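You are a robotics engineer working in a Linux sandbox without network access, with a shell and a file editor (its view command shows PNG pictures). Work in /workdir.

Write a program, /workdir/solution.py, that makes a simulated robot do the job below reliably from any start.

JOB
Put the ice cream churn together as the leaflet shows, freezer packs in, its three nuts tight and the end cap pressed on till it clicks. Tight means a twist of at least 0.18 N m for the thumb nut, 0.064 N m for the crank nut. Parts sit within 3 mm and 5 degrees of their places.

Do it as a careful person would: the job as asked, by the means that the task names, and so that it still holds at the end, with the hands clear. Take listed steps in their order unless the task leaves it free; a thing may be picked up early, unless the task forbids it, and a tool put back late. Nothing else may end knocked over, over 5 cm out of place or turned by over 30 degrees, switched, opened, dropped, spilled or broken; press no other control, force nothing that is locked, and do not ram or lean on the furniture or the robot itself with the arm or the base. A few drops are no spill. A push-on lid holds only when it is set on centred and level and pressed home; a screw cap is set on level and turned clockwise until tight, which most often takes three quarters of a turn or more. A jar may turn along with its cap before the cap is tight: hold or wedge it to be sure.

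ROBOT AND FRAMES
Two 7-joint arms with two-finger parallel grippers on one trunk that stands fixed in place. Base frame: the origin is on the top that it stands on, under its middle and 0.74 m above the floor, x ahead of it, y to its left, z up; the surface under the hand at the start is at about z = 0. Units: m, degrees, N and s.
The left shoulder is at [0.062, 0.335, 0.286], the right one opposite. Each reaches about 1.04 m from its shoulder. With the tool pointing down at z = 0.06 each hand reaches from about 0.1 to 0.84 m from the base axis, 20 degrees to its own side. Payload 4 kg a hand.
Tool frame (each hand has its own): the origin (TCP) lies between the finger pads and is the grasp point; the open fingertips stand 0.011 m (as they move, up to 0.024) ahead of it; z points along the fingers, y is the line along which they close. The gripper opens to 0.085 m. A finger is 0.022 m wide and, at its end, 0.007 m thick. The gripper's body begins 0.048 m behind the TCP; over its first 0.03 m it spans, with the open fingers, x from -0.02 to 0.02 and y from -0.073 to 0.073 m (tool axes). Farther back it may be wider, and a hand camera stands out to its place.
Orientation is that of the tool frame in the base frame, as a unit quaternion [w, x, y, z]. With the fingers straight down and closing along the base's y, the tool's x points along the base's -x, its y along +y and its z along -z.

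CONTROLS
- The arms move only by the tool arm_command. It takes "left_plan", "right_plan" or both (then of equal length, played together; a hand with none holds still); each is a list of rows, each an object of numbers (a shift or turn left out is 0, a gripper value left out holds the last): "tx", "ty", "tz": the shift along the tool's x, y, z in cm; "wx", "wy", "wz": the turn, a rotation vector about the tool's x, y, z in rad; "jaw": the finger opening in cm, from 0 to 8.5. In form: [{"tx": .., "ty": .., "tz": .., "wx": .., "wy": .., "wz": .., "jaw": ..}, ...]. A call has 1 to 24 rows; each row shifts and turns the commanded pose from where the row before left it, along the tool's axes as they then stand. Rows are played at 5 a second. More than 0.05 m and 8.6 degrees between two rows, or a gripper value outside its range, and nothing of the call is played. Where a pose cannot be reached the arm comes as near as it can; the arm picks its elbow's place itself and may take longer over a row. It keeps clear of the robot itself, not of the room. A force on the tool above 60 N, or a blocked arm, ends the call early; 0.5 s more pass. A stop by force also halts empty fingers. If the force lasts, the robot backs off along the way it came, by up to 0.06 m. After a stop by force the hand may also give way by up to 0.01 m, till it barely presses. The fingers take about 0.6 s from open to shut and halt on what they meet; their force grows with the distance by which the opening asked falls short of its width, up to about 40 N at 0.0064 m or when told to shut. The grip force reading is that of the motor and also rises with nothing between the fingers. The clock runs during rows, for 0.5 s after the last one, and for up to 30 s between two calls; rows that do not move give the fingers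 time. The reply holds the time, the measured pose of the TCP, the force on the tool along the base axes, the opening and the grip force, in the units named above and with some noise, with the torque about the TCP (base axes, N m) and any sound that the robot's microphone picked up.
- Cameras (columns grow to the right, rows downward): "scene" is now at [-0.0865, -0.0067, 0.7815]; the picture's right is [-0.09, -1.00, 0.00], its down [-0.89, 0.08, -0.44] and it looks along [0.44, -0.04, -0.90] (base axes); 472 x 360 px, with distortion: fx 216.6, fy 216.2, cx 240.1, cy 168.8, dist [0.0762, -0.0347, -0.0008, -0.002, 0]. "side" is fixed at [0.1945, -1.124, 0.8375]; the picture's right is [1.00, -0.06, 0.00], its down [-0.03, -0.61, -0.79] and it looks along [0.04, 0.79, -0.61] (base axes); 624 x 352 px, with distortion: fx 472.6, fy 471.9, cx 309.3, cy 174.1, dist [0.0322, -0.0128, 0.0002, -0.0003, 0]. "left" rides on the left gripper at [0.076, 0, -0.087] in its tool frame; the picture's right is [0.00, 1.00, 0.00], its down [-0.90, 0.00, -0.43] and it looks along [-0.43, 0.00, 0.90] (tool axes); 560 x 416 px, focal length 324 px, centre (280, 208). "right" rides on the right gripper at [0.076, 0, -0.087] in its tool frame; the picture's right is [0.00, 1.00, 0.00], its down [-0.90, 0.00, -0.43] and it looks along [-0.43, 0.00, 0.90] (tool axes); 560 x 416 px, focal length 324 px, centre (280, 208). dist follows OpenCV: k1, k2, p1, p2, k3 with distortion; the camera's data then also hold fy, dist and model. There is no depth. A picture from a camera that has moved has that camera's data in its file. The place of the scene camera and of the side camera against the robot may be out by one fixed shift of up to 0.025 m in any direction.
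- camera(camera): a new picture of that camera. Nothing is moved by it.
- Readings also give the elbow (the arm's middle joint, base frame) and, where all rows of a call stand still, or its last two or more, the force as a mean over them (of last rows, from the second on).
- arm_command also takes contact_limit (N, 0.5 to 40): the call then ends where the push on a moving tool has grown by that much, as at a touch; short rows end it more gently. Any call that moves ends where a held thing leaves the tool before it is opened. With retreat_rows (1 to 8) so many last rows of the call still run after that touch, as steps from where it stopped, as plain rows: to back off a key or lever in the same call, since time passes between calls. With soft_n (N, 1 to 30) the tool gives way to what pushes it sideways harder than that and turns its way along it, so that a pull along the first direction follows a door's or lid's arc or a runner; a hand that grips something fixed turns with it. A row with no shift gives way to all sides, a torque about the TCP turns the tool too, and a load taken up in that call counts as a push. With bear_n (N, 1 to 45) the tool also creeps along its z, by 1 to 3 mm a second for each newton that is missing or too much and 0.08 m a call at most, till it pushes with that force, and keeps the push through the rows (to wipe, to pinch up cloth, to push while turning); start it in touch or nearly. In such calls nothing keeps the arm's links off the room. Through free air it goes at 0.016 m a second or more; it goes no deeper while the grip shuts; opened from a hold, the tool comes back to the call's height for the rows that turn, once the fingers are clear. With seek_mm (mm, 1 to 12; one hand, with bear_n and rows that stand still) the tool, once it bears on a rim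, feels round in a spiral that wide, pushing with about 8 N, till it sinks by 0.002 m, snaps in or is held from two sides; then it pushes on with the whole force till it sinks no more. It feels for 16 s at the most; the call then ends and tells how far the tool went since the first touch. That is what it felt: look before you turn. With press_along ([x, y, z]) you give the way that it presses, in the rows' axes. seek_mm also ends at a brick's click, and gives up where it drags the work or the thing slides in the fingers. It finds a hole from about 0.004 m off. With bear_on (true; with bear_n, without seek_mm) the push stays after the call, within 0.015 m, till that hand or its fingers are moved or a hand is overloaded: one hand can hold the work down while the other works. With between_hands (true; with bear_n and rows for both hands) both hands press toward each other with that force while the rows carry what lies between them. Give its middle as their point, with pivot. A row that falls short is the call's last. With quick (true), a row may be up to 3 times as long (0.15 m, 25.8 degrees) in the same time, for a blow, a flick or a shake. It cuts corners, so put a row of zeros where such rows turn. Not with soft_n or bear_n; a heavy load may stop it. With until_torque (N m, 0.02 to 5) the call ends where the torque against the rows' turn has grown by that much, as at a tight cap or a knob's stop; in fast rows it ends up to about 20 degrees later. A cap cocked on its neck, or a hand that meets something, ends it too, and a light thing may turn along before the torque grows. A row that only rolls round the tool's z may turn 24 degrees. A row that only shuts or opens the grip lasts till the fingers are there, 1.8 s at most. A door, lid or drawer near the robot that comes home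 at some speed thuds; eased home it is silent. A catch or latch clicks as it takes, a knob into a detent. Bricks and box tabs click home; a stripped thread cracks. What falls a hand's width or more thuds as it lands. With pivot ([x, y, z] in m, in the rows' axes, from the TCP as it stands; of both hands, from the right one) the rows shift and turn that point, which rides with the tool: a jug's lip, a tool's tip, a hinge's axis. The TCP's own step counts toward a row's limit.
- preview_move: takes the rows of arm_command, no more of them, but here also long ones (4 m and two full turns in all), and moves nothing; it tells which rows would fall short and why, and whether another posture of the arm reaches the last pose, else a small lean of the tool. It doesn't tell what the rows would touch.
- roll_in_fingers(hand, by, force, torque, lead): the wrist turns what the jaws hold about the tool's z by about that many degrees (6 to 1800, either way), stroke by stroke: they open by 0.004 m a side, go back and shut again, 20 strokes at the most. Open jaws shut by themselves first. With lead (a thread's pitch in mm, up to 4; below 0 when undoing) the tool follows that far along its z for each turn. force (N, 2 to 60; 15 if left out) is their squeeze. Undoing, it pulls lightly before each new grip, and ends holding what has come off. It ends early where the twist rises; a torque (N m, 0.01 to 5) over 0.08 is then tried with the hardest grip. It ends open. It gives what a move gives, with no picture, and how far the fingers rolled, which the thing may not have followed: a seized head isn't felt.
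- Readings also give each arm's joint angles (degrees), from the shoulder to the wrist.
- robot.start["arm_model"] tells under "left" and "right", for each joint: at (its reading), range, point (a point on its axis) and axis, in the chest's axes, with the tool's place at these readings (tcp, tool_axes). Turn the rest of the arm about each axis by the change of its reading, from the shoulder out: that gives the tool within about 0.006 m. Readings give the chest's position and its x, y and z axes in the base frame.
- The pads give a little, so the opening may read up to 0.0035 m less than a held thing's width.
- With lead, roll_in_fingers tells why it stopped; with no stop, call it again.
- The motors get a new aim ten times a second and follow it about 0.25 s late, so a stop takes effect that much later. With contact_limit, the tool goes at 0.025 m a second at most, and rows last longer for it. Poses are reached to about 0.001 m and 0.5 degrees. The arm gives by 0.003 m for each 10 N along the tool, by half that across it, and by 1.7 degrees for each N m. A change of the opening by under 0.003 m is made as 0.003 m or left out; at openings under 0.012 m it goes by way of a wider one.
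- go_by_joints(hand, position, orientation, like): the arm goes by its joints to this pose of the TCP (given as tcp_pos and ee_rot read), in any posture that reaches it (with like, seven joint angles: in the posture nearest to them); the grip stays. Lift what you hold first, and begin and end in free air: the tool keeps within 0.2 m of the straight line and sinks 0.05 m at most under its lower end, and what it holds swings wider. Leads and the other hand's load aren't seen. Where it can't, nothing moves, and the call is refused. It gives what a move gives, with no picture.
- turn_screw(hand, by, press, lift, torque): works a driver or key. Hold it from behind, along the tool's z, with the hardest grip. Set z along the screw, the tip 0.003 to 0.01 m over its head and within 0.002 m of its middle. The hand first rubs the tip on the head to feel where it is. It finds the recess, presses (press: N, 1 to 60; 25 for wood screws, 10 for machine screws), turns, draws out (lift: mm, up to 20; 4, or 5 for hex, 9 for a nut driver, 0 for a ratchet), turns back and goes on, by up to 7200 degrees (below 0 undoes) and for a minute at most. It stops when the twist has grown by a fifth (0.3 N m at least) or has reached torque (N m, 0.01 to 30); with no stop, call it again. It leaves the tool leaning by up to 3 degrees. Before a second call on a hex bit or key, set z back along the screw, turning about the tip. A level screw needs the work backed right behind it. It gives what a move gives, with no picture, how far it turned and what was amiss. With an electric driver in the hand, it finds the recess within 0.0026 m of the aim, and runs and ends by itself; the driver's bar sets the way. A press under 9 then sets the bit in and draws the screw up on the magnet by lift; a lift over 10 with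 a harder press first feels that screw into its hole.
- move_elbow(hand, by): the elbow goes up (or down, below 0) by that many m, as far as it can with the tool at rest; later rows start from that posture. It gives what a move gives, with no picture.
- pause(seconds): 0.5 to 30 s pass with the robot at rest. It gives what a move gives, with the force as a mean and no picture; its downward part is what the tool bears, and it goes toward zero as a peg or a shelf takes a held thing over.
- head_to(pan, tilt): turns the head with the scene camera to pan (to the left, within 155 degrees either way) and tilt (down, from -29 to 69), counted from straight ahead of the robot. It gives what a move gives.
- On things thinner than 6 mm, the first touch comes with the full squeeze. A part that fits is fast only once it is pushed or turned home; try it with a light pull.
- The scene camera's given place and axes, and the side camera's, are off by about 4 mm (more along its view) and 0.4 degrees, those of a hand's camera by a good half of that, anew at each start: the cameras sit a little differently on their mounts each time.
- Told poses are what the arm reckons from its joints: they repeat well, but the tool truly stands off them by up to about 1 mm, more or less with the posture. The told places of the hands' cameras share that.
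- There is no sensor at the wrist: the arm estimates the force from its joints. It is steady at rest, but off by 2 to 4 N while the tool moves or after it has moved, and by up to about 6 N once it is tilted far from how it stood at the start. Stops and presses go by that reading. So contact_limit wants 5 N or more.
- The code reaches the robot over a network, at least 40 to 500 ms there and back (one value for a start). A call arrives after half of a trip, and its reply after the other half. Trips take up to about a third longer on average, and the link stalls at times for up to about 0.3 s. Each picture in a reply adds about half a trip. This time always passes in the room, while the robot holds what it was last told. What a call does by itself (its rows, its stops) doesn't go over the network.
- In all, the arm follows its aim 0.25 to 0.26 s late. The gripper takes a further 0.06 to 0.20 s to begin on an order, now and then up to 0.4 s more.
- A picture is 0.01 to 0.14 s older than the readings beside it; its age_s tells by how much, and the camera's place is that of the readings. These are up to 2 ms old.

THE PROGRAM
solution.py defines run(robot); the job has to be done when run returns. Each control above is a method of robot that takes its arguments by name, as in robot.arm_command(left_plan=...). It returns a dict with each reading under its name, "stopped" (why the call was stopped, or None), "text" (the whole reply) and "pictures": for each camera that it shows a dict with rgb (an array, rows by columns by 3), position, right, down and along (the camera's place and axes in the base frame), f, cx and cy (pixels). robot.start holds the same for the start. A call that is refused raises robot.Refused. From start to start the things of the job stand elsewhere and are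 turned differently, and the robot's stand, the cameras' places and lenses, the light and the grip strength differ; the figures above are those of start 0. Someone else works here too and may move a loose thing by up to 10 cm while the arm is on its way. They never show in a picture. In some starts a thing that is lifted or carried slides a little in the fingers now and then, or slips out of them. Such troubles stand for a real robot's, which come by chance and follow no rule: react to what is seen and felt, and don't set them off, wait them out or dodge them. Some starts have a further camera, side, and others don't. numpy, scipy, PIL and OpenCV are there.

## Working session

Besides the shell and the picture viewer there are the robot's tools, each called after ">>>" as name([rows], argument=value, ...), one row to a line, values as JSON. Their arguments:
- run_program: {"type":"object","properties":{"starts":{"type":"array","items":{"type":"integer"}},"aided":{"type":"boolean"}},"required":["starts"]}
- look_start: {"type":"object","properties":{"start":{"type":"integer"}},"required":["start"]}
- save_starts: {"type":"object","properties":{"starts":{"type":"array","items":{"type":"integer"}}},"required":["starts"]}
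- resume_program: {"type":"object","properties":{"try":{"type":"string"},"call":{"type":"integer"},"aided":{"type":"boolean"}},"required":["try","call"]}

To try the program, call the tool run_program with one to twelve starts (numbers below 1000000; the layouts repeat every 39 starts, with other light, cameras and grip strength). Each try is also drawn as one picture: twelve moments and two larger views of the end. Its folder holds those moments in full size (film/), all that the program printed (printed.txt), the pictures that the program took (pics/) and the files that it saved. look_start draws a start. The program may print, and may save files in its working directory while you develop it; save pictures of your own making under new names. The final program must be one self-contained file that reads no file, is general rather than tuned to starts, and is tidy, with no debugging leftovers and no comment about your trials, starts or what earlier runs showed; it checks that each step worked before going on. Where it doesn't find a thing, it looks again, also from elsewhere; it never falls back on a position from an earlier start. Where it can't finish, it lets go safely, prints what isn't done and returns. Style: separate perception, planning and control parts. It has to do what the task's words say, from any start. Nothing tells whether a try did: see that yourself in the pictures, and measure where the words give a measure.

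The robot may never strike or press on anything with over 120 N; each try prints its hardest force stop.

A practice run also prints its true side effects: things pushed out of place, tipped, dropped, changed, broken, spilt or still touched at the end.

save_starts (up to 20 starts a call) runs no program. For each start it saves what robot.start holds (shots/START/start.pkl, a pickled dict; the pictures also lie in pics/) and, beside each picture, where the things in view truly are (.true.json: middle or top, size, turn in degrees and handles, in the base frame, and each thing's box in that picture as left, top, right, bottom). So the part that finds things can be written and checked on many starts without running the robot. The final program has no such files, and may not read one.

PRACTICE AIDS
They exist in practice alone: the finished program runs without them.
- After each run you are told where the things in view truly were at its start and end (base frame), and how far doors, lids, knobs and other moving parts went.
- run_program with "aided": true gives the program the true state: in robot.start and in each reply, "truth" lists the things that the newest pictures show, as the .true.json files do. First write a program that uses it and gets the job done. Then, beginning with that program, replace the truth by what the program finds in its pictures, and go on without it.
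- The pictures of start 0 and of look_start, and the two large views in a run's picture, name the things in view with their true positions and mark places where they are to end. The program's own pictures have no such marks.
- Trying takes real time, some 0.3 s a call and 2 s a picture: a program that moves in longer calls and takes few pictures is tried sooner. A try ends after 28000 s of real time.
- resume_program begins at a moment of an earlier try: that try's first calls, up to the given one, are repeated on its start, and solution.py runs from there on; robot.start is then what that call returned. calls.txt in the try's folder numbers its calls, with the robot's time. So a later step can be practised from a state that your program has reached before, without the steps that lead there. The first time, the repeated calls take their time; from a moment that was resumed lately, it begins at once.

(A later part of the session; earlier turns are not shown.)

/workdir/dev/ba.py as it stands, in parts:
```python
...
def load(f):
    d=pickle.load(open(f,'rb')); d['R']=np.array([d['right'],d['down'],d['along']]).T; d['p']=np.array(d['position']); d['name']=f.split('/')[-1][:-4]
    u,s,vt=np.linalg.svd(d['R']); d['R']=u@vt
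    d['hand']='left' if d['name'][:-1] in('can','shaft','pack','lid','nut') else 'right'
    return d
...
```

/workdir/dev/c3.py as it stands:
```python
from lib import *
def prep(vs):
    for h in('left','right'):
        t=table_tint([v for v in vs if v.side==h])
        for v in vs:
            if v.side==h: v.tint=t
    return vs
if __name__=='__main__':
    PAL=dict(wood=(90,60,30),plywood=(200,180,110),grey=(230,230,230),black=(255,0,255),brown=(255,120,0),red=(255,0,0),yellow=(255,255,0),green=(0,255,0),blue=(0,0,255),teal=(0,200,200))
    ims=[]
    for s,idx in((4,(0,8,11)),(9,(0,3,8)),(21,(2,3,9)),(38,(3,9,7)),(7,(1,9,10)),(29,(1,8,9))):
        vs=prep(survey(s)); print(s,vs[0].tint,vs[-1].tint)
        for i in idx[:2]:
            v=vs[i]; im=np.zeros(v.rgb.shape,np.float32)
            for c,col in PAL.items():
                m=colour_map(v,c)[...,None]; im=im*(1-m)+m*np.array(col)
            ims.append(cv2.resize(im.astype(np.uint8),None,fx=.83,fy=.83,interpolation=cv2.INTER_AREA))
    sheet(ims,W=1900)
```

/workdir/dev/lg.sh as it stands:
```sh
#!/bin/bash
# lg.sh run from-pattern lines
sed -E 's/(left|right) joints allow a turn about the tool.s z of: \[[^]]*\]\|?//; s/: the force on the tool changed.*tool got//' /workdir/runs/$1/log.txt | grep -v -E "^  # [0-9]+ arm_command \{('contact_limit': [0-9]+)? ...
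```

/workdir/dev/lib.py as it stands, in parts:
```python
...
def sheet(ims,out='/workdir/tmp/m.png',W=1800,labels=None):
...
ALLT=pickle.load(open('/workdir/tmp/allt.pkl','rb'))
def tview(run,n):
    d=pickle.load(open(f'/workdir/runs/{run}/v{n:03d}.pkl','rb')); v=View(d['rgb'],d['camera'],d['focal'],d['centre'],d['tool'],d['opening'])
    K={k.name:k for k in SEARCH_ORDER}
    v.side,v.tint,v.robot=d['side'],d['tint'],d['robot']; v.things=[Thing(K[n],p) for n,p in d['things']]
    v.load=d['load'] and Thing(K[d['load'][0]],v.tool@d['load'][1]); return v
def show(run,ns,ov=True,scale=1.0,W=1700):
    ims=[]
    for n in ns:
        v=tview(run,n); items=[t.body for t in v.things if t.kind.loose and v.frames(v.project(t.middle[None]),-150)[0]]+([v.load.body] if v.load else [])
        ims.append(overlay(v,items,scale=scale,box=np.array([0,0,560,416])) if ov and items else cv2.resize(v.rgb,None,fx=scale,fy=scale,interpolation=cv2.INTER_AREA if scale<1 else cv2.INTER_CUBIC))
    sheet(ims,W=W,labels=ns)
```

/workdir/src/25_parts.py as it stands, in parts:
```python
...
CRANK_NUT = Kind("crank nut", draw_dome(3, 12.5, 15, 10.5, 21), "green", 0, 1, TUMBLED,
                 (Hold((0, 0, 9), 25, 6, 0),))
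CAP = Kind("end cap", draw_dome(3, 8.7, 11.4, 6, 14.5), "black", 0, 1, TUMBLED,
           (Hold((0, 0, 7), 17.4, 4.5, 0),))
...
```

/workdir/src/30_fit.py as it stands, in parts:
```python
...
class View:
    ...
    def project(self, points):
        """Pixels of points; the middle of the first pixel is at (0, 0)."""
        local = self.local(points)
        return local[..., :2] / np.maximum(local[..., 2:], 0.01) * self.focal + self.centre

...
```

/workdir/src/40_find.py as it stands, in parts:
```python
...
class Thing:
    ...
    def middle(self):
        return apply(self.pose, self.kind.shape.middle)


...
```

View /workdir/runs/012_start12/film.png

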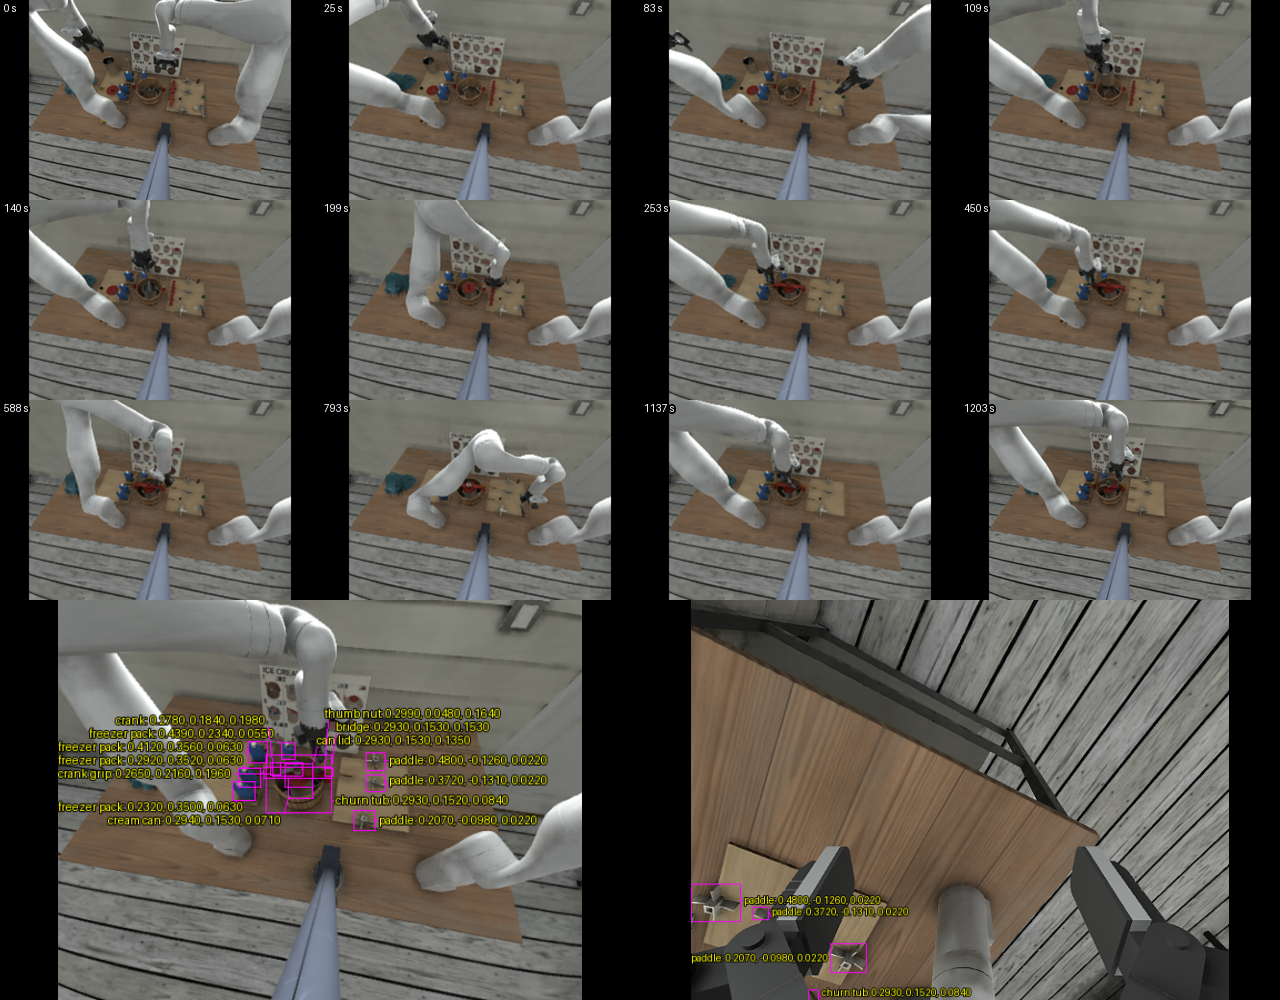

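```bash
cd /workdir; cat dev/lib.py; ls runs runs/012_start12 | head -150 | tr '\n' ' '; cat dev/p1.py; cat dev/f1.py
```

```text
import glob,pickle,sys,time,json
import numpy as np, cv2
def loadsrc(g,upto='99'):
    for f in sorted(glob.glob('/workdir/src/*.py')):
        if f.split('/')[-1][:2]<=upto: exec(compile(open(f).read(),f,'exec'),g)
loadsrc(globals())
from PIL import Image
np.set_printoptions(precision=4,suppress=True,linewidth=170)
TOLD={'left':make_pose((turn('z',90)@turn('x',-25.46))[:3,:3],[0.0748,0.0012,-0.0870]),'right':make_pose((turn('z',90)@turn('x',-25.48))[:3,:3],[0.0767,0.00095,-0.0861])}
def rawview(d,h,width=0.0853,mount=None):
    R=np.array([d['right'],d['down'],d['along']]).T; u,s,vt=np.linalg.svd(R)
    cam=make_pose(u@vt,d['position']); tool=cam@inverse(TOLD[h])
    v=View(np.ascontiguousarray(d['rgb']),cam if mount is None else tool@mount,d['f'],(d['cx']-0.5,d['cy']-0.5),tool,width); v.hand=h
    return v
def loadview(f,h=None,width=None,mounts=None):
    d=pickle.load(open(f,'rb')); h=h or d['hand']
    if width is None: width=d['width'] if 'width' in d else d['state'].get(h+'_width',0.0853)
    return rawview(d,h,width,mounts and mounts[h])
def overlay(view,items,scale=4,pad=12,box=None,grip=True,size=None):
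    pts=[]
    for it in items:
        sh,pose=it[:2]
        c=Contours(sh,pose,view,(gripper_bodies(view) if grip else [])+[i[:2] for i in items if i is not it],2,3000); pts.append(c.pixels)
    allp=np.concatenate(pts)
    if box is None:
        if len(allp)==0: allp=np.array([[0,0],[559,415.]])
        box=np.r_[np.maximum(allp.min(0)-pad,0),np.minimum(allp.max(0)+pad,[560,416])].astype(int)
    im=view.rgb[box[1]:box[3],box[0]:box[2]]
    if size: scale=size/max(im.shape[:2])
    im=cv2.resize(im,None,fx=scale,fy=scale,interpolation=cv2.INTER_CUBIC)
    cols=[(0,255,0),(255,0,255),(0,255,255),(255,255,0)]
    for k,p in enumerate(pts):
        for u in p:
            q=((u-box[:2]+0.5)*scale-0.5).round().astype(int); cv2.rectangle(im,tuple(q),tuple(q+(scale>2)),cols[k%4],-1)
    return im
def sheet(ims,out='/workdir/tmp/m.png',W=1800,labels=None):
    x=y=h=0; pos=[]
    for im in ims:
        if x+im.shape[1]>W and x: x=0;y+=h;h=0
        pos.append((x,y)); x+=im.shape[1]+2; h=max(h,im.shape[0]+2)
    S=np.zeros((y+h,max(p[0]+i.shape[1] for p,i in zip(pos,ims)),3),np.uint8)
    for k,((x,y),im) in enumerate(zip(pos,ims)):
        S[y:y+im.shape[0],x:x+im.shape[1]]=im
        if labels: cv2.putText(S,str(labels[k]),(x+2,y+12),0,0.42,(255,255,0),1,cv2.LINE_AA)
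    Image.fromarray(S).save(out)
def pview(f):
    d=pickle.load(open(f,'rb')); v=View(d['rgb'],d['camera'],d['focal'],d['centre'],d['tool'],d['opening']); v.side=d.get('side'); return v
SURV={int(p.split('start')[1]):p for p in glob.glob('/workdir/runs/009_start*')+glob.glob('/workdir/runs/010_start*')}
def survey(s): return [pview(f) for f in sorted(glob.glob(SURV[s]+'/v??.pkl'))]
ALLT=pickle.load(open('/workdir/tmp/allt.pkl','rb'))
def tview(run,n):
    d=pickle.load(open(f'/workdir/runs/{run}/v{n:03d}.pkl','rb')); v=View(d['rgb'],d['camera'],d['focal'],d['centre'],d['tool'],d['opening'])
    K={k.name:k for k in SEARCH_ORDER}
    v.side,v.tint,v.robot=d['side'],d['tint'],d['robot']; v.things=[Thing(K[n],p) for n,p in d['things']]
    v.load=d['load'] and Thing(K[d['load'][0]],v.tool@d['load'][1]); return v
def show(run,ns,ov=True,scale=1.0,W=1700):
    ims=[]
    for n in ns:
        v=tview(run,n); items=[t.body for t in v.things if t.kind.loose and v.frames(v.project(t.middle[None]),-150)[0]]+([v.load.body] if v.load else [])
        ims.append(overlay(v,items,scale=scale,box=np.array([0,0,560,416])) if ov and items else cv2.resize(v.rgb,None,fx=scale,fy=scale,interpolation=cv2.INTER_AREA if scale<1 else cv2.INTER_CUBIC))
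    sheet(ims,W=W,labels=ns)
runs: 004_start0 005_start0 006_start0 007_start0 007_start5 007_start7 007_start9 008_start2 009_start29 009_start4 010_start0 010_start1 010_start12 010_start16 010_start19 010_start21 010_start24 010_start30 010_start38 010_start5 010_start7 010_start9 011_start0 011_start9 012_start1 012_start12 012_start24  runs/012_start12: calls.txt film.png log.txt printed.txt solution.py state01.pkl state02.pkl state03.pkl state04.pkl state05.pkl state06.pkl state07.pkl state08.pkl state09.pkl state10.pkl state11.pkl v001.pkl v002.pkl v003.pkl v004.pkl v005.pkl v006.pkl v007.pkl v008.pkl v009.pkl v010.pkl v011.pkl v012.pkl v013.pkl v014.pkl v015.pkl v016.pkl v017.pkl v018.pkl v019.pkl v020.pkl v021.pkl v022.pkl v023.pkl v024.pkl v025.pkl v026.pkl v027.pkl v028.pkl v029.pkl v030.pkl v031.pkl v032.pkl v033.pkl v034.pkl v035.pkl v036.pkl v037.pkl v038.pkl v039.pkl v040.pkl v041.pkl v042.pkl v043.pkl v044.pkl v045.pkl v046.pkl v047.pkl v048.pkl v049.pkl v050.pkl v051.pkl v052.pkl v053.pkl v054.pkl v055.pkl v056.pkl v057.pkl v058.pkl v059.pkl v060.pkl v061.pkl v062.pkl v063.pkl v064.pkl v065.pkl v066.pkl v067.pkl v068.pkl v069.pkl v070.pkl v071.pkl v072.pkl v073.pkl # offline planning check on surveyed starts
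from f1 import *
import types
def note(*a): pass
K={k.name:k for k in SEARCH_ORDER}
def mk(s):
    d=pickle.load(open(f'/workdir/shots/{s}/start.pkl','rb'))
    job=Job(types.SimpleNamespace(start=d)); vs=load(s); job.scene.outline_table(vs)
    job.scene.things+=[Thing(K[n],p) for n,p in pickle.load(open(f'/workdir/tmp/found{s}.pkl','rb'))]
    job.churn=job.scene.all_of(TUB); return job
def teleport(arm,tool,w=None):
    q=arm.kinematics.solve(tool); r=dict(arm.readings); x,y,z,ww=Rotation.from_matrix(tool[:3,:3]).as_quat()
    r[arm.side+'_ee_rot']=[ww,x,y,z]; r[arm.side+'_tcp_pos']=tool[:3,3]; r[arm.side+'_joint angles']=q
    if w is not None: r[arm.side+'_width']=w
    arm.readings=r
def simulate(job,s,verbose):
    for a in job.arms: teleport(a,a.parking)
    while seat:=job.next_seat():
        if not job.loose(seat.kind): print(s,'missing',seat.kind.name); return
        thing=min(job.loose(seat.kind),key=lambda t:tilt_of(t.pose))
        for k in range(4):
            t0=time.time(); tr=job.planner.transfer(thing,seat); t1=time.time()
            if tr is None: print(s,seat.kind.name,'NO PLAN',thing.middle.round(3),round(tilt_of(thing.pose))); break
            p=tr.pick; arm=p.arm; teleport(job.other(arm),job.other(arm).parking); teleport(arm,arm.pose,max(p.opening,0.05))
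            r1=job.planner.route(arm,p.standoff); teleport(arm,p.tool,p.hold.width*MM); arm.load=Load(thing,p.hold,p.in_hand); job.scene.things.remove(thing)
            tool=tr.goal@inverse(p.in_hand); r2=job.planner.route(arm,raised(tool,seat.rise if tr.final else 0.04))
            if verbose or not tr.final or tr.cost>8 or not r1 or not r2 or len(r1[1])+len(r2[1])>2:
                print(s,seat.kind.name,thing.middle.round(2),f'tilt {tilt_of(thing.pose):.0f}',arm.side,'pitch',p.pitch,f'slope {180-tilt_of(p.tool):.0f} open {p.opening/MM-p.hold.width:.0f} cost {p.cost:.1f} {tr.cost:.1f}','final' if tr.final else tr.goal[:3,3].round(2),[r and f'{r[0][2,3]:.2f}/{len(r[1])}' for r in(r1,r2)],f'{t1-t0:.1f}s {time.time()-t1:.1f}s')
            arm.load=None; job.scene.things.append(thing); thing.pose=tr.goal; teleport(arm,raised(tool,0.06 if not tr.final else min(0.08,seat.rise)))
            if tr.final: break
        thing.pose=raised(seat.nearest(thing.pose),-seat.drop*MM); job.churn.append(thing)
if __name__=='__main__':
    for s in [int(a) for a in sys.argv[1:] if a!='-v']:
        t0=time.time(); simulate(mk(s),s,'-v' in sys.argv); print(s,f'{time.time()-t0:.0f}s')
from c3 import *
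KN={'churn tub':TUB,'cream can':CAN,'dasher shaft':SHAFT,'paddle':PADDLE,'can lid':LID,'freezer pack':PACK,'bridge':BRIDGE,'thumb nut':THUMB_NUT,'bushing':BUSHING,'crank':CRANK,'crank grip':GRIP}
def robot_hulls(s,v):
    d=pickle.load(open(f'/workdir/shots/{s}/start.pkl','rb')); H=[POLE]
    for h in('left','right'):
        K=Kinematics(d['arm_model'][h],d['chest position']); H.append(rod(K.shoulder*[1,1,0],K.shoulder+[0,0,.06],0.056))
    return H+[h for b in gripper_bodies(v) for h in hulls_of(*b)]
def load(s):
    vs=prep(survey(s))
    for v in vs: v.robot=robot_hulls(s,v)
    return vs
def cmp(s,t):
    T=[x for x in ALLT[s] if KN[x['name']] is t.kind]
    if not T: return ''
    x=min(T,key=lambda x:np.linalg.norm(t.middle-x['centre'])); e=(t.middle-x['centre'])*1000
    tl=x['tilt']; ye=wrap(yaw_of(t.pose)-x['yaw'],360/t.kind.turns) if t.kind.turns and tl<20 else 0
    bad=np.linalg.norm(e)>4 or abs(tilt_of(t.pose)-tl)>8 or abs(ye)>5
    if t.kind is THUMB_NUT and np.linalg.norm(e)>30: return ''
    return f"{'BAD' if bad else 'ok'} e{e.round(1)} tilt{tl} ye{ye:.0f}"
if __name__=='__main__':
    verbose='-v' in sys.argv
    for s in [int(a) for a in sys.argv[1:] if a!='-v'] or sorted(SURV):
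        vs=load(s); sc=Scene(); t00=time.time(); sc.outline_table(vs); low=[]
        for kind in(TUB,LEAFLET,PACK_BOARD,BRIDGE_BOARD,CAN,PACK,LID,BRIDGE,SHAFT,THUMB_NUT,CRANK_NUT,PADDLE,CRANK,BUSHING,GRIP,CAP):
            for i in range(kind.count):
                t0=time.time(); t=sc.find(kind,vs)
                if t is None: print(s,kind.name,'NONE'); continue
                sc.things.append(t); c=cmp(s,t); low.append(f'{t.score:.2f}'[1:])
                if verbose or 'BAD' in c or t.score<0.55: print(s,kind.name,t.middle.round(3),f'tilt {tilt_of(t.pose):.0f} yaw {yaw_of(t.pose):.0f}',c,round(t.score,2),f'{time.time()-t0:.1f}s')
        print(s,f'{time.time()-t00:.0f}s',*low)
        pickle.dump([(t.kind.name,t.pose) for t in sc.things],open(f'/workdir/tmp/found{s}.pkl','wb'))
```

```bash
cd /workdir; dev/lg.sh 012_start12 "step 8" 120 230; cd dev; python -c "
from lib import *
show('012_start12',[55,56,57,58,59,60,61,62,69,70,71,72,73],ov=False,scale=0.75,W=1700)"
```

```text
== step 8 crank call 213 t 786 89.8 real 1.23e+03
plan left 0 0.0364 0.427 0.56 True
  view 50 call 216
inspect crank True 1 0.811 0.00033 [0.03 -0.65 0.01]
plan left 0 0.0364 0.0419 0.525 True
grip False [-0.22 0.09 0.35] [-0.02 0.46 0.13]
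width 22.1
  view 51 call 223
in hand 0.705 345 [-0.19 0.19 -2.01] [0.13 0.97 0.01]
refit tub 0.751 374 [0.03 0.03 -0.00] [-0.00 -0.00 0.11]
refit can 0 1 [0.00 0.00 0.00] [-0.00 -0.00 -0.00]
refit shaft 0 0 [0.00 0.00 0.00] [0.00 0.00 0.00]
refit bridge 0.717 81 [-0.17 -0.31 0.00] [0.00 0.00 -0.21]
insert False [0.21 -0.35 40.74] [-0.20 0.15 0.00]
insert False [-0.73 0.85 32.24] [0.21 0.38 -0.00]
  # 227 arm_command {'contact_limit': 7} stopped in row 12 (left hand)
insert True [-0.05 -0.22 1.24] [-0.13 -0.26 0.09]
  view 52 call 230
== step 9 crank grip call 230 t 815 89.8 real 1.28e+03
plan left 0 0.0374 0.368 0.475 True
  view 53 call 234
inspect crank grip True 1 0.644 0.000439 [-0.77 -0.15 0.01]
plan left 0 0.0374 0.0403 0.392 True
grip False [-0.68 0.52 0.48] [-0.07 0.09 0.20]
width 0
the crank grip was missed
plan left 0 0.0374 0.041 0.397 True
  view 54 call 243
  view 55 call 245
inspect crank grip True 2 0.564 0.000128 [-88.46 38.00 0.00]
plan left 0 0.0374 1.35 1.7 True
  view 56 call 249
inspect crank grip True 1 0.541 0.000569 [-0.30 -0.11 -0.00]
plan left 0 0.0374 1.2 1.45 True
grip False [-0.21 0.18 -0.62] [-0.04 0.16 0.04]
width 23.7
  view 57 call 256
in hand 0.741 218 [0.32 -0.01 -0.79] [-0.03 0.02 0.00]
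refit tub 0.802 353 [0.07 -0.18 -0.00] [-0.00 0.00 0.31]
refit can 0.886 25 [0.14 -0.75 -0.00] [0.00 -0.00 -0.00]
refit shaft 0.781 30 [0.14 0.10 -0.00] [0.00 0.00 -0.37]
refit bridge 0.776 227 [0.20 0.57 0.00] [0.00 0.00 -0.41]
refit crank 0.754 248 [-0.09 0.55 0.00] [-0.00 0.00 -0.37]
insert False [-0.26 -0.06 67.80] [-0.13 0.08 0.00]
insert False [0.58 0.09 59.30] [0.49 -0.44 -0.00]
insert False [0.71 0.15 -1.50] [0.02 0.12 0.00]
  view 58 call 263
== step 10 crank nut call 263 t 877 89.8 real 1.35e+03
plan left 0 0.039 0.315 0.408 True
  view 59 call 266
  view 60 call 268
inspect crank nut True 2 0.793 2.2 [-0.74 0.21 -2.42]
plan left 0 0.039 0.113 0.503 True
grip False [0.26 -0.12 0.63] [0.09 -0.15 0.01]
width 26
  view 61 call 276
in hand 0.564 170 [0.22 -0.04 0.63] [0.02 -1.41 0.00]
refit tub 0.773 365 [-0.07 0.09 -0.00] [-0.00 0.00 0.03]
refit can 0 10 [0.00 0.00 0.00] [-0.00 -0.00 -0.00]
refit shaft 0.839 49 [-0.29 -0.60 -0.00] [-0.00 0.00 -2.32]
refit bridge 0.812 259 [-0.08 0.04 0.00] [-0.00 0.00 0.12]
refit crank 0.758 265 [-0.01 -0.62 -0.00] [0.00 -0.00 1.16]
insert False [-0.19 -0.01 26.33] [0.02 -0.15 0.00]
insert False [0.40 -0.31 17.03] [0.20 0.47 -0.00]
  # 280 arm_command {'contact_limit': 7} stopped in row 7 (left hand)
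insert True [-0.19 0.19 5.13] [0.02 -0.15 0.00]
  # 281 roll_in_fingers {'hand': 'left', 'by': 360, 'lead': 1.0, 'force': 15, 'torque': 0.1} None fingers rolled: 360.0|strokes: 4
roll [-0.75 1.31 4.83] 38.7 [29.40 3.90 -7.60 121.10 0.20 53.50 19.30] [-0.13 -0.08 -0.20]
  view 62 call 282
  # 283 roll_in_fingers {'hand': 'left', 'by': 360, 'lead': 1.0, 'force': 15, 'torque': 0.1} None fingers rolled: 360.0|strokes: 4
roll [-0.73 2.03 4.33] 38.7 [24.50 3.70 -12.70 121.60 0.60 52.70 18.90] [-0.16 0.14 -0.06]
  view 63 call 284
  # 285 roll_in_fingers {'hand': 'left', 'by': 360, 'lead': 1.0, 'force': 15, 'torque': 0.1} None fingers rolled: 360.0|strokes: 4
roll [-1.00 3.10 3.83] 38.7 [21.50 3.50 -16.10 122.00 1.20 52.20 18.30] [-0.31 0.05 -0.26]
  view 64 call 286
  # 287 roll_in_fingers {'hand': 'left', 'by': 360, 'lead': 1.0, 'force': 15, 'torque': 0.1} None fingers rolled: 360.0|strokes: 4
roll [-1.27 2.69 3.04] 38.7 [19.80 3.50 -18.20 122.10 1.60 51.90 18.00] [-0.04 -0.19 -0.19]
  view 65 call 288
  # 289 roll_in_fingers {'hand': 'left', 'by': 360, 'lead': 1.0, 'force': 15, 'torque': 0.1} None fingers rolled: 360.0|strokes: 4
roll [-2.85 2.19 3.04] 38.7 [19.00 3.30 -19.40 122.40 2.00 51.60 17.20] [-0.31 -0.28 -0.26]
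  view 66 call 290
  # 291 roll_in_fingers {'hand': 'left', 'by': 360, 'lead': 1.0, 'force': 15, 'torque': 0.1} None fingers rolled: 360.0|strokes: 4
roll [-2.49 2.63 2.45] 38.7 [18.60 3.30 -20.50 122.60 2.90 51.30 16.30] [0.00 -0.03 -0.05]
  view 67 call 292
  # 293 roll_in_fingers {'hand': 'left', 'by': 360, 'lead': 1.0, 'force': 15, 'torque': 0.1} None fingers rolled: 360.0|strokes: 4
roll [-2.44 1.75 1.65] 39.5 [18.80 3.70 -21.10 122.50 3.70 51.40 14.60] [-0.35 0.07 -0.39]
  view 68 call 294
  # 295 roll_in_fingers {'hand': 'left', 'by': 360, 'lead': 1.0, 'force': 15, 'torque': 0.1} None fingers rolled: 360.0|strokes: 4
roll [-1.54 1.70 0.66] 38.5 [19.20 3.70 -20.70 122.60 3.80 51.10 15.00] [-0.25 -0.05 -0.25]
  view 69 call 296
  view 70 call 299
== step 11 end cap call 299 t 1.17e+03 89.8 real 2.13e+03
plan left 0 0.0314 0.344 0.97 True
  view 71 call 303
inspect end cap True 1 0.794 9.78e-05 [-0.31 -0.58 -0.00]
plan left 0 0.0314 0.052 0.679 True
grip False [-0.17 -0.30 0.02] [0.09 -0.07 0.02]
width 17.9
  view 72 call 310
in hand 0.79 127 [1.33 0.00 -1.35] [0.03 -0.85 0.00]
refit tub 0.777 338 [0.34 -0.06 -0.00] [-0.00 0.00 0.05]
refit can 0.859 35 [0.67 -0.59 -0.00] [0.00 0.00 0.00]
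refit shaft 0 0 [0.00 0.00 0.00] [0.00 -0.00 0.00]
refit bridge 0.738 180 [-0.11 -0.22 -0.00] [0.00 0.00 0.06]
refit crank 0.444 183 [7.28 -1.42 -0.00] [-0.00 -0.00 -2.49]
insert False [-0.22 -0.12 22.09] [-0.16 0.11 -0.00]
insert False [-0.34 0.45 12.68] [-0.24 -0.03 -0.00]
insert False [0.14 -0.05 -0.31] [0.56 0.04 -0.00]
press [-0.16 -0.25 -48.51]
  view 73 call 318
```

View /workdir/tmp/m.png

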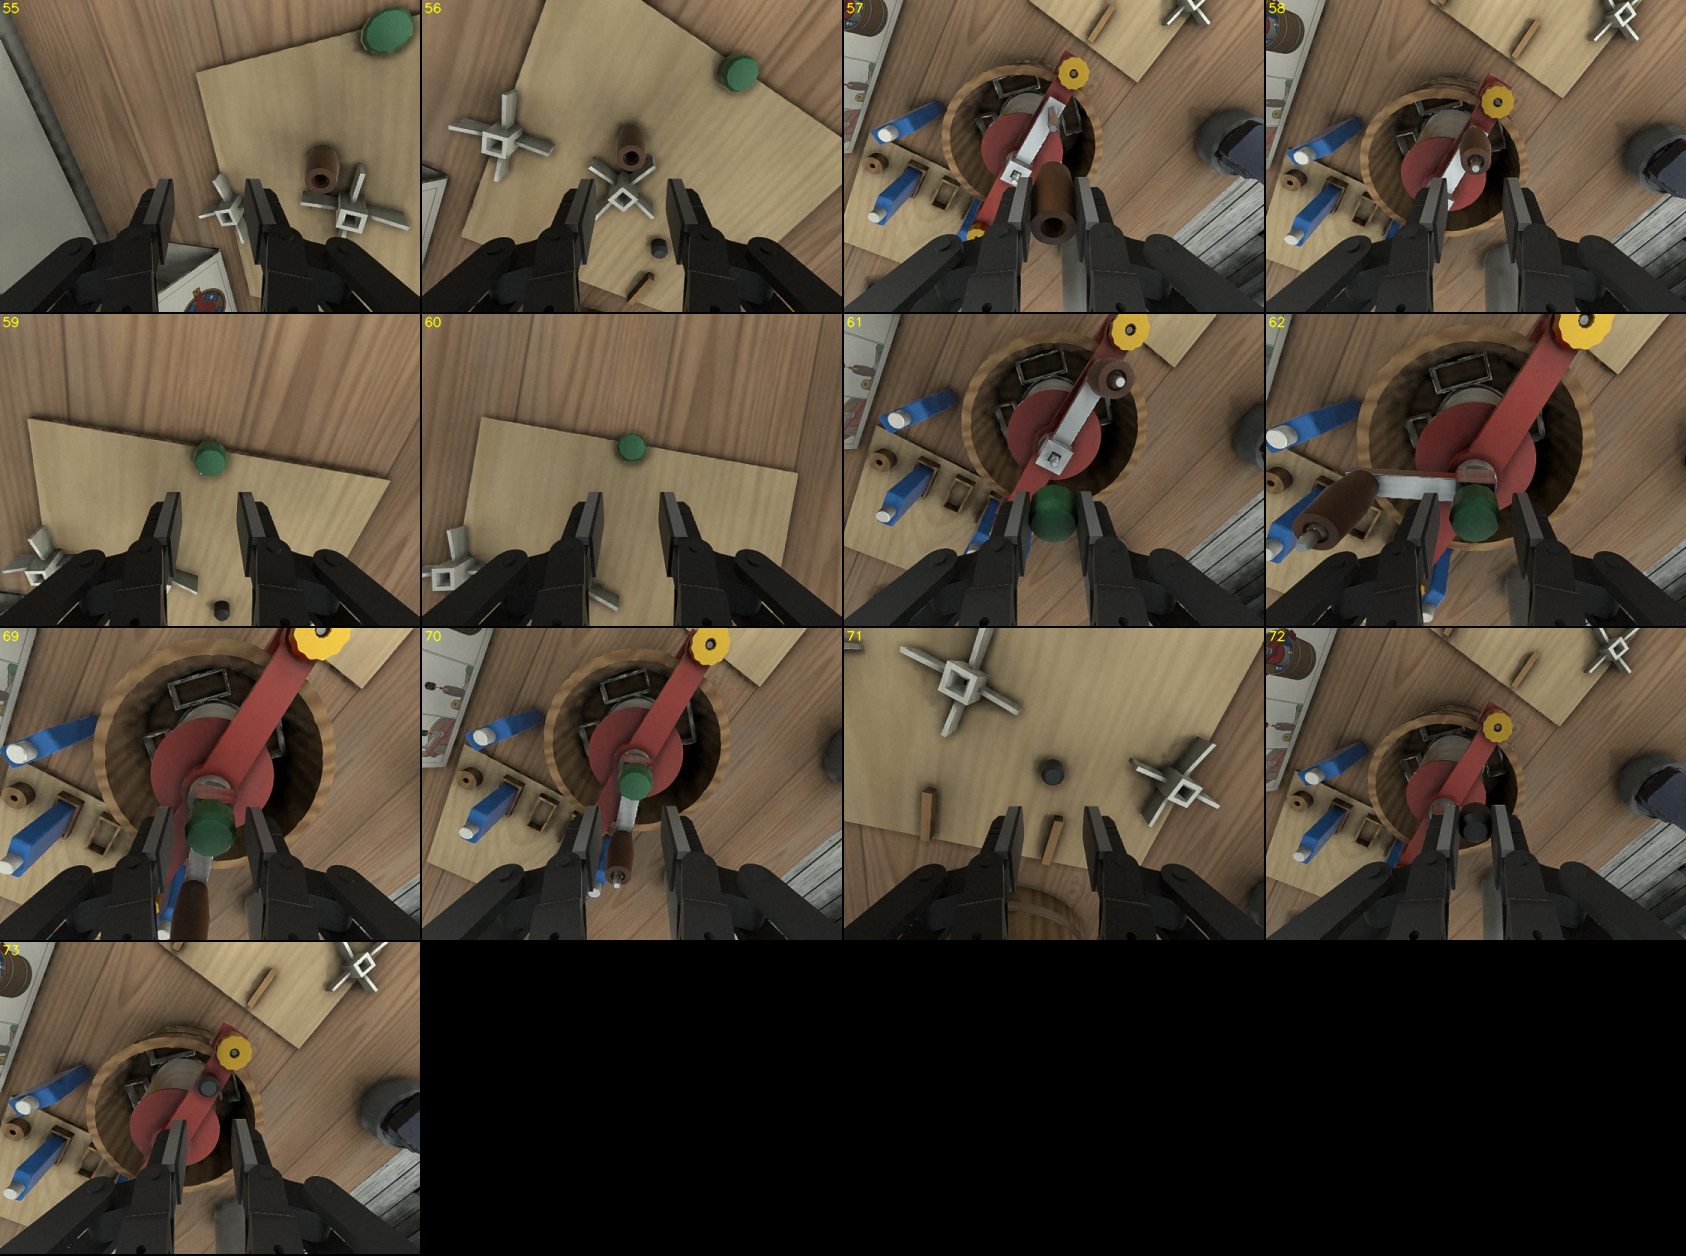

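```bash
cd /workdir/runs; for d in 010_* 011_* 012_*; do echo $d $(ls -l --time-style=+%H:%M:%S $d/*.pkl | awk '{print $6}' | sort | sed -n '1p;$p' | tr '\n' ' '); done; nproc; free -m; df -h /workdir | tail -1; cd ../dev; python -c "
import pickle
d=pickle.load(open('/workdir/shots/0/start.pkl','rb')); print(d['arm_model']['left']['range'],d['arm_model']['right']['range'])
from lib import *
for s in range(39):
    t=[x for x in ALLT[s] if x['name']=='churn tub'][0]; print(s,np.round(t['centre'][:2],2),round(t['yaw']),end='; ')
"; tail -30 /workdir/runs/012_start12/calls.txt | cut -c1-200; cat /workdir/runs/012_start12/printed.txt
```

```text
010_start0 06:56:49 06:57:17
010_start1 06:57:09 06:57:35
010_start12 06:56:51 06:57:19
010_start16 06:56:35 06:57:02
010_start19 06:57:10 06:57:39
010_start21 06:57:09 06:57:36
010_start24 06:56:35 06:57:01
010_start30 06:56:53 06:57:20
010_start38 06:56:51 06:57:17
010_start5 06:56:35 06:57:02
010_start7 06:57:04 06:57:29
010_start9 06:56:34 06:57:07
011_start0 07:26:35 07:30:25
011_start9 07:26:39 07:42:14
012_start1 07:48:17 08:24:28
012_start12 07:48:19 08:24:05
012_start24 07:48:18 07:51:43
2
               total        used        free      shared  buff/cache   available
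Mem:            3984         352        3556          13         295        3632
Swap:              0           0           0
/dev/vda        252G  2.1G   80G   3% /
[[-175.0, 175.0], [-126.0, 126.0], [-175.0, 175.0], [2.0, 145.0], [-175.0, 175.0], [-117.0, 117.0], [-175.0, 175.0]] [[-175.0, 175.0], [-126.0, 126.0], [-175.0, 175.0], [2.0, 145.0], [-175.0, 175.0], [-117.0, 117.0], [-175.0, 175.0]]
0 [ 0.27 -0.03] 13; 1 [0.28 0.1 ] -89; 2 [ 0.28 -0.03] -12; 3 [0.29 0.26] -83; 4 [ 0.29 -0.05] -94; 5 [0.28 0.16] -93; 6 [ 0.3  -0.14] -89; 7 [0.29 0.11] -90; 8 [ 0.32 -0.04] 2; 9 [ 0.25 -0.05] 174; 10 [ 0.27 -0.14] -87; 11 [0.33 0.15] -177; 12 [0.29 0.15] -87; 13 [ 0.27 -0.04] -163; 14 [0.3  0.06] -88; 15 [0.24 0.17] 177; 16 [0.28 0.26] 12; 17 [0.24 0.06] 171; 18 [ 0.29 -0.12] -172; 19 [0.31 0.27] -4; 20 [ 0.33 -0.04] 95; 21 [ 0.3  -0.03] -93; 22 [ 0.27 -0.04] -91; 23 [ 0.31 -0.03] 174; 24 [0.34 0.26] -176; 25 [ 0.29 -0.13] -91; 26 [ 0.28 -0.14] -172; 27 [0.28 0.26] -95; 28 [ 0.29 -0.04] -92; 29 [ 0.25 -0.06] -4; 30 [ 0.28 -0.04] -91; 31 [ 0.33 -0.04] -90; 32 [ 0.29 -0.13] -92; 33 [0.29 0.16] -93; 34 [ 0.27 -0.04] -91; 35 [0.26 0.2 ] -91; 36 [ 0.27 -0.03] -90; 37 [0.28 0.06] -85; 38 [ 0.27 -0.04] -84; 289 1070.6 s roll_in_fingers
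290 1070.8 s camera
291 1103.5 s roll_in_fingers
292 1103.8 s camera
293 1136.6 s roll_in_fingers
294 1136.8 s camera
295 1170.5 s roll_in_fingers
296 1170.7 s camera
297 1172.0 s arm_command
298 1173.7 s arm_command
299 1173.8 s camera
300 1175.2 s arm_command
301 1177.8 s go_by_joints
302 1180.2 s arm_command
303 1180.4 s camera
304 1181.7 s arm_command
305 1184.6 s arm_command
306 1186.3 s arm_command
307 1187.4 s arm_command
308 1189.3 s arm_command
309 1191.3 s go_by_joints
310 1191.5 s camera
311 1192.6 s arm_command
312 1194.3 s arm_command
313 1195.8 s arm_command
314 1197.5 s arm_command
315 1199.9 s arm_command
316 1201.0 s arm_command
317 1202.7 s arm_command
318 1202.9 s camera
finished
```

```bash
cd /workdir/dev; cat pfit.py; cat m5.py | head -60; cat c3.py | head -20; python -c "
from lib import *
ims=[];lab=[]
for run,ns,k in (('012_start12',[59,60],CRANK_NUT),('012_start12',[61,62,69],None),('012_start12',[71,72],CAP)):
  for n in ns:
    v=tview(run,n)
    t=v.load if v.load else [t for t in v.things if t.kind is k][0]
    c=v.project(t.middle[None])[0].astype(int); r=50 if v.load else 30
    ims.append(cv2.resize(np.clip(v.rgb[c[1]-r:c[1]+r,c[0]-r:c[0]+r]*1.5,0,255).astype(np.uint8),(400,400),interpolation=cv2.INTER_CUBIC)); lab.append(n)
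sheet(ims,labels=lab,W=1700)
"; ../dev/lg.sh 012_start1 "step 8" 200 100 | grep -E "view|step|in hand|width|insert True|inspect"| tr '\n' ';'
```

```text
from lib import *
from scipy.optimize import least_squares
def matches(shape,pose,view,blockers=(),tol=1.2,grip=True):
    c=Contours(shape,pose,view,list(blockers)+(gripper_bodies(view) if grip else []),4,700)
    if len(c.pixels)==0: return None
    off,w=nearest_edges(c.strength,np.zeros(len(c.pixels)),tol)
    ok=w>0.05
    return dict(px=(c.pixels+off[:,None]*c.normals)[ok],n=c.normals[ok],w=w[ok],p=apply(inverse(pose),c.points)[ok])
def resid(shape,pose,view,m):
    pts,tan=shape.contours(apply(inverse(pose),view.eye))
    _,i=cKDTree(pts).query(m['p']); p=apply(pose,pts[i]); t=tan[i]@pose[:3,:3].T
    u=view.project(p); a=unit(view.project(p+1e-4*t)-u); n=a[:,::-1]*[-1,1]; n*=np.sign((n*m['n']).sum(1))[:,None]
    return ((m['px']-u)*n).sum(1)*np.sqrt(m['w'])
def pfit(make,P,free,insts,rounds=4,tols=(2,1.4,1,0.8),prior=1.5,verbose=True):
    """insts: list of dict(pose,views,spread,[blockers]); make(P,view)->Shape"""
    P=dict(P)
    for r in range(rounds):
        cache={}
        def sh(Q,v,key):
            k=(key,round(v.opening,4) if getattr(make,'perview',0) else 0)
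            if k not in cache: cache[k]=make(Q,v) if getattr(make,'perview',0) else make(Q)
            return cache[k]
        H=np.eye(len(free))/prior**2*1.0; g=np.zeros(len(free)); keep=[]; allr=[]
        for I in insts:
            Jp=[];Jx=[];R=[]
            for v in I['views']:
                s0=sh(P,v,''); m=matches(s0,I['pose'],v,I.get('blockers',()),tols[min(r,len(tols)-1)],I.get('grip',True))
                if m is None or len(m['w'])<5: continue
                r0=resid(s0,I['pose'],v,m); R.append(r0)
                Jp.append(np.array([np.clip((resid(sh({**P,k:P[k]+0.05},v,k),I['pose'],v,m)-r0)/0.05,-8,8) for k in free]).T.reshape(len(r0),-1))
                piv=shift(*apply(I['pose'],s0.middle))
                Jx.append(np.array([(resid(s0,piv@nudge(I['spread'][:,k]*0.02)@inverse(piv)@I['pose'],v,m)-r0)/0.02 for k in range(6)]).T)
            if not R: continue
            R=np.concatenate(R);Jp=np.concatenate(Jp);Jx=np.concatenate(Jx); allr.append(R)
            w=1/(1+(R/0.7)**2); I.setdefault('tot',np.zeros(6))
            A=(Jx.T*w)@Jx+np.eye(6); Bm=(Jx.T*w)@Jp; b=(Jx.T*w)@R+I['tot']
            H+=(Jp.T*w)@Jp-Bm.T@np.linalg.solve(A,Bm); g+=(Jp.T*w)@R-Bm.T@np.linalg.solve(A,b); keep.append((I,A,Bm,b,piv))
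        dp=-np.linalg.solve(H,g) if len(free) else np.zeros(0)
        for k,d in zip(free,dp): P[k]=round(float(P[k]+d),2)
        for I,A,Bm,b,piv in keep:
            dx=-np.linalg.solve(A,b+Bm@dp); I['tot']=I['tot']+dx; I['pose']=piv@nudge(I['spread']@dx)@inverse(piv)@I['pose']
    if verbose: print('rms',np.sqrt((np.concatenate(allr)**2).mean()).round(3),{k:(P[k],round(float(s),2)) for k,s in zip(free,np.sqrt(np.diag(np.linalg.inv(H))))})
    return P
def desc(T): return f"{(T[:3,3]*1000).round(1)} tilt {tilt_of(T):.1f} yaw {yaw_of(T):.1f}"
from lib import *
from pfit import pfit,desc
def get(v,k): return [t for t in v.things if t.kind is k][0]
def shaft(P):
    s=Shape().lathe([(0,0),(3,0),(4,1.5),(4,P['c0'])],sides=16,smooth=(2,3)).lathe([(0,P['c0']),(P['cr'],P['c0']),(P['cr'],P['c1']),(0,P['c1'])]).box((P['h'],P['h']),P['c1'],P['sq'])
    s.box((P['h2'],P['h2']),P['t']-0.05,P['t'])
    return s.lathe([(3,P['t']),(3,179),(P['rt'],180),(0,180)],sides=16,smooth=(0,1)).finish(0.8)
I=[]
for run in('011_start9','011_start0'):
    v=tview(run,17); I.append(dict(pose=v.load.pose,views=[v],spread=freedom(.001,.0005,1,.5)))
    v=tview(run,16); I.append(dict(pose=get(v,SHAFT).pose,views=[v],spread=freedom(.001,.00001,.01,2)))
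vs=[tview('011_start9',n) for n in(18,20,21)]
for v in vs: p=get(v,SHAFT).pose.copy(); p[2,3]=.017; I.append(dict(pose=p,views=[v],spread=freedom(.001,.00001,.01,2)))
P=dict(c0=14.5,c1=17.8,cr=10,h=4,sq=166.5,h2=3.2,t=169.5,rt=2)
for i in I: i['pose']=fit_shape(shaft(P),i['pose'],i['views'],i['spread']).pose
pfit(shaft,P,['c1','cr','h','sq','h2','t','rt'],I)
def tub(P):
    shape = Shape().lathe([(0, 0), (85.4, 0), (P['ro'], P['H']), (P['ri'], P['H']), (P['rf'], FLOOR), (0, FLOOR)], sides=64)
    shape.lathe([(P['r1'], FLOOR), (P['r1'], P['rh']), (P['r0'], P['rh']), (P['r0'], FLOOR)], sides=48, smooth=(0, 3))
    for a in (45,135,225,315): shape.tube((P['a1'], P['b1']), (P['a0'], P['b0']), FLOOR, P['sh'], turn('z',a)@shift(P['sr']))
    for angle in (0, 180):
        stud=turn('z',angle)@shift(P['st'])
        shape.lathe([(P['pr'], P['lh']), (P['pr'], P['ph']), (0, P['ph'])], stud)
        shape.lathe([(3, P['ph']), (3, 167), (2, 168), (0, 168)], stud, sides=16, smooth=(1,))
        shape.prism([(89, 100), (P['lx'], 120), (P['lx'], P['lh']), (89, P['lh'])], -P['lw'], P['lw'], turn("z", angle) @ turn("x", 90))
    return shape.finish(1.5)
P=dict(ro=92.3,H=126,ri=83.7,rf=80.7,r1=48.8,r0=44.8,rh=21,a1=13.4,b1=30.5,a0=11.5,b0=28.3,sh=35,sr=62.6,st=104,pr=9.1,lh=125.5,ph=149.5,lx=115,lw=12.8)
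I=[]
for run,ns in(('011_start9',(14,15,17,18,20,21,23,24,26,27,29,30,32)),('011_start0',(14,15,17,18))):
    for n in ns:
        v=tview(run,n); bl=[(t.kind.shape,raised(t.pose,0.004)) for t in v.things if t.kind in(CAN,LID) and gap(t.pose,get(v,TUB).pose)<0.15]+([v.load.body] if v.load else [])
        I.append(dict(pose=get(v,TUB).pose,views=[v],spread=freedom(.001,.0003,.01,.5),blockers=bl))
P=pfit(tub,P,list(P),I,rounds=3)
print([desc(i['pose']) for i in I])
from lib import *
def prep(vs):
    for h in('left','right'):
        t=table_tint([v for v in vs if v.side==h])
        for v in vs:
            if v.side==h: v.tint=t
    return vs
if __name__=='__main__':
    PAL=dict(wood=(90,60,30),plywood=(200,180,110),grey=(230,230,230),black=(255,0,255),brown=(255,120,0),red=(255,0,0),yellow=(255,255,0),green=(0,255,0),blue=(0,0,255),teal=(0,200,200))
    ims=[]
    for s,idx in((4,(0,8,11)),(9,(0,3,8)),(21,(2,3,9)),(38,(3,9,7)),(7,(1,9,10)),(29,(1,8,9))):
        vs=prep(survey(s)); print(s,vs[0].tint,vs[-1].tint)
        for i in idx[:2]:
            v=vs[i]; im=np.zeros(v.rgb.shape,np.float32)
            for c,col in PAL.items():
                m=colour_map(v,c)[...,None]; im=im*(1-m)+m*np.array(col)
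            ims.append(cv2.resize(im.astype(np.uint8),None,fx=.83,fy=.83,interpolation=cv2.INTER_AREA))
    sheet(ims,W=1900)
== step 8 crank call 233 t 771 87 real 1.22e+03;  view 53 call 240;inspect crank True 1 0.744 18.4 [-1.05 0.59 -0.10];width 22.1;  view 54 call 247;in hand 0.63 417 [-0.41 -0.24 -2.11] [-0.58 2.05 -0.00];  view 55 call 254;== step 9 crank grip call 254 t 780 810 real 1.27e+03;  view 56 call 258;  view 57 call 260;inspect crank grip True 2 0.569 7.39e-05 [-0.07 -0.45 0.01];width 23.5;  view 58 call 268;in hand 0.668 215 [0.38 0.05 -0.86] [0.11 -0.30 0.00];  view 59 call 275;== step 10 crank nut call 275 t 780 848 real 1.32e+03;  view 60 call 283;  view 61 call 285;inspect crank nut True 2 0.72 6.17 [-0.53 -1.61 -2.97];width 25.2;  view 62 call 293;in hand 0.542 167 [-0.95 -0.07 0.93] [-0.03 1.32 -0.00];insert True [-0.38 -0.45 3.82] [-0.03 0.00 -0.00];  view 63 call 299;  view 64 call 301;  view 65 call 303;  view 66 call 305;  view 67 call 307;  view 68 call 309;  view 69 call 311;  view 70 call 313;  view 71 call 316;== step 11 end cap call 316 t 1.15e+03 857 real 2.12e+03;  view 72 call 322;inspect end cap True 1 0.72 0.000229 [0.09 -0.57 0.00];width 18.1;  view 73 call 329;in hand 0.767 113 [-0.20 0.02 -0.11] [0.02 -1.02 0.00];  view 74 call 336;inspect end cap True 1 0.786 6.28e-05 [0.57 0.45 0.00];width 17.6;  view 75 call 343;in hand 0.723 125 [0.08 0.02 -0.26] [0.01 -0.80 -0.00];  view 76 call 351;
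```

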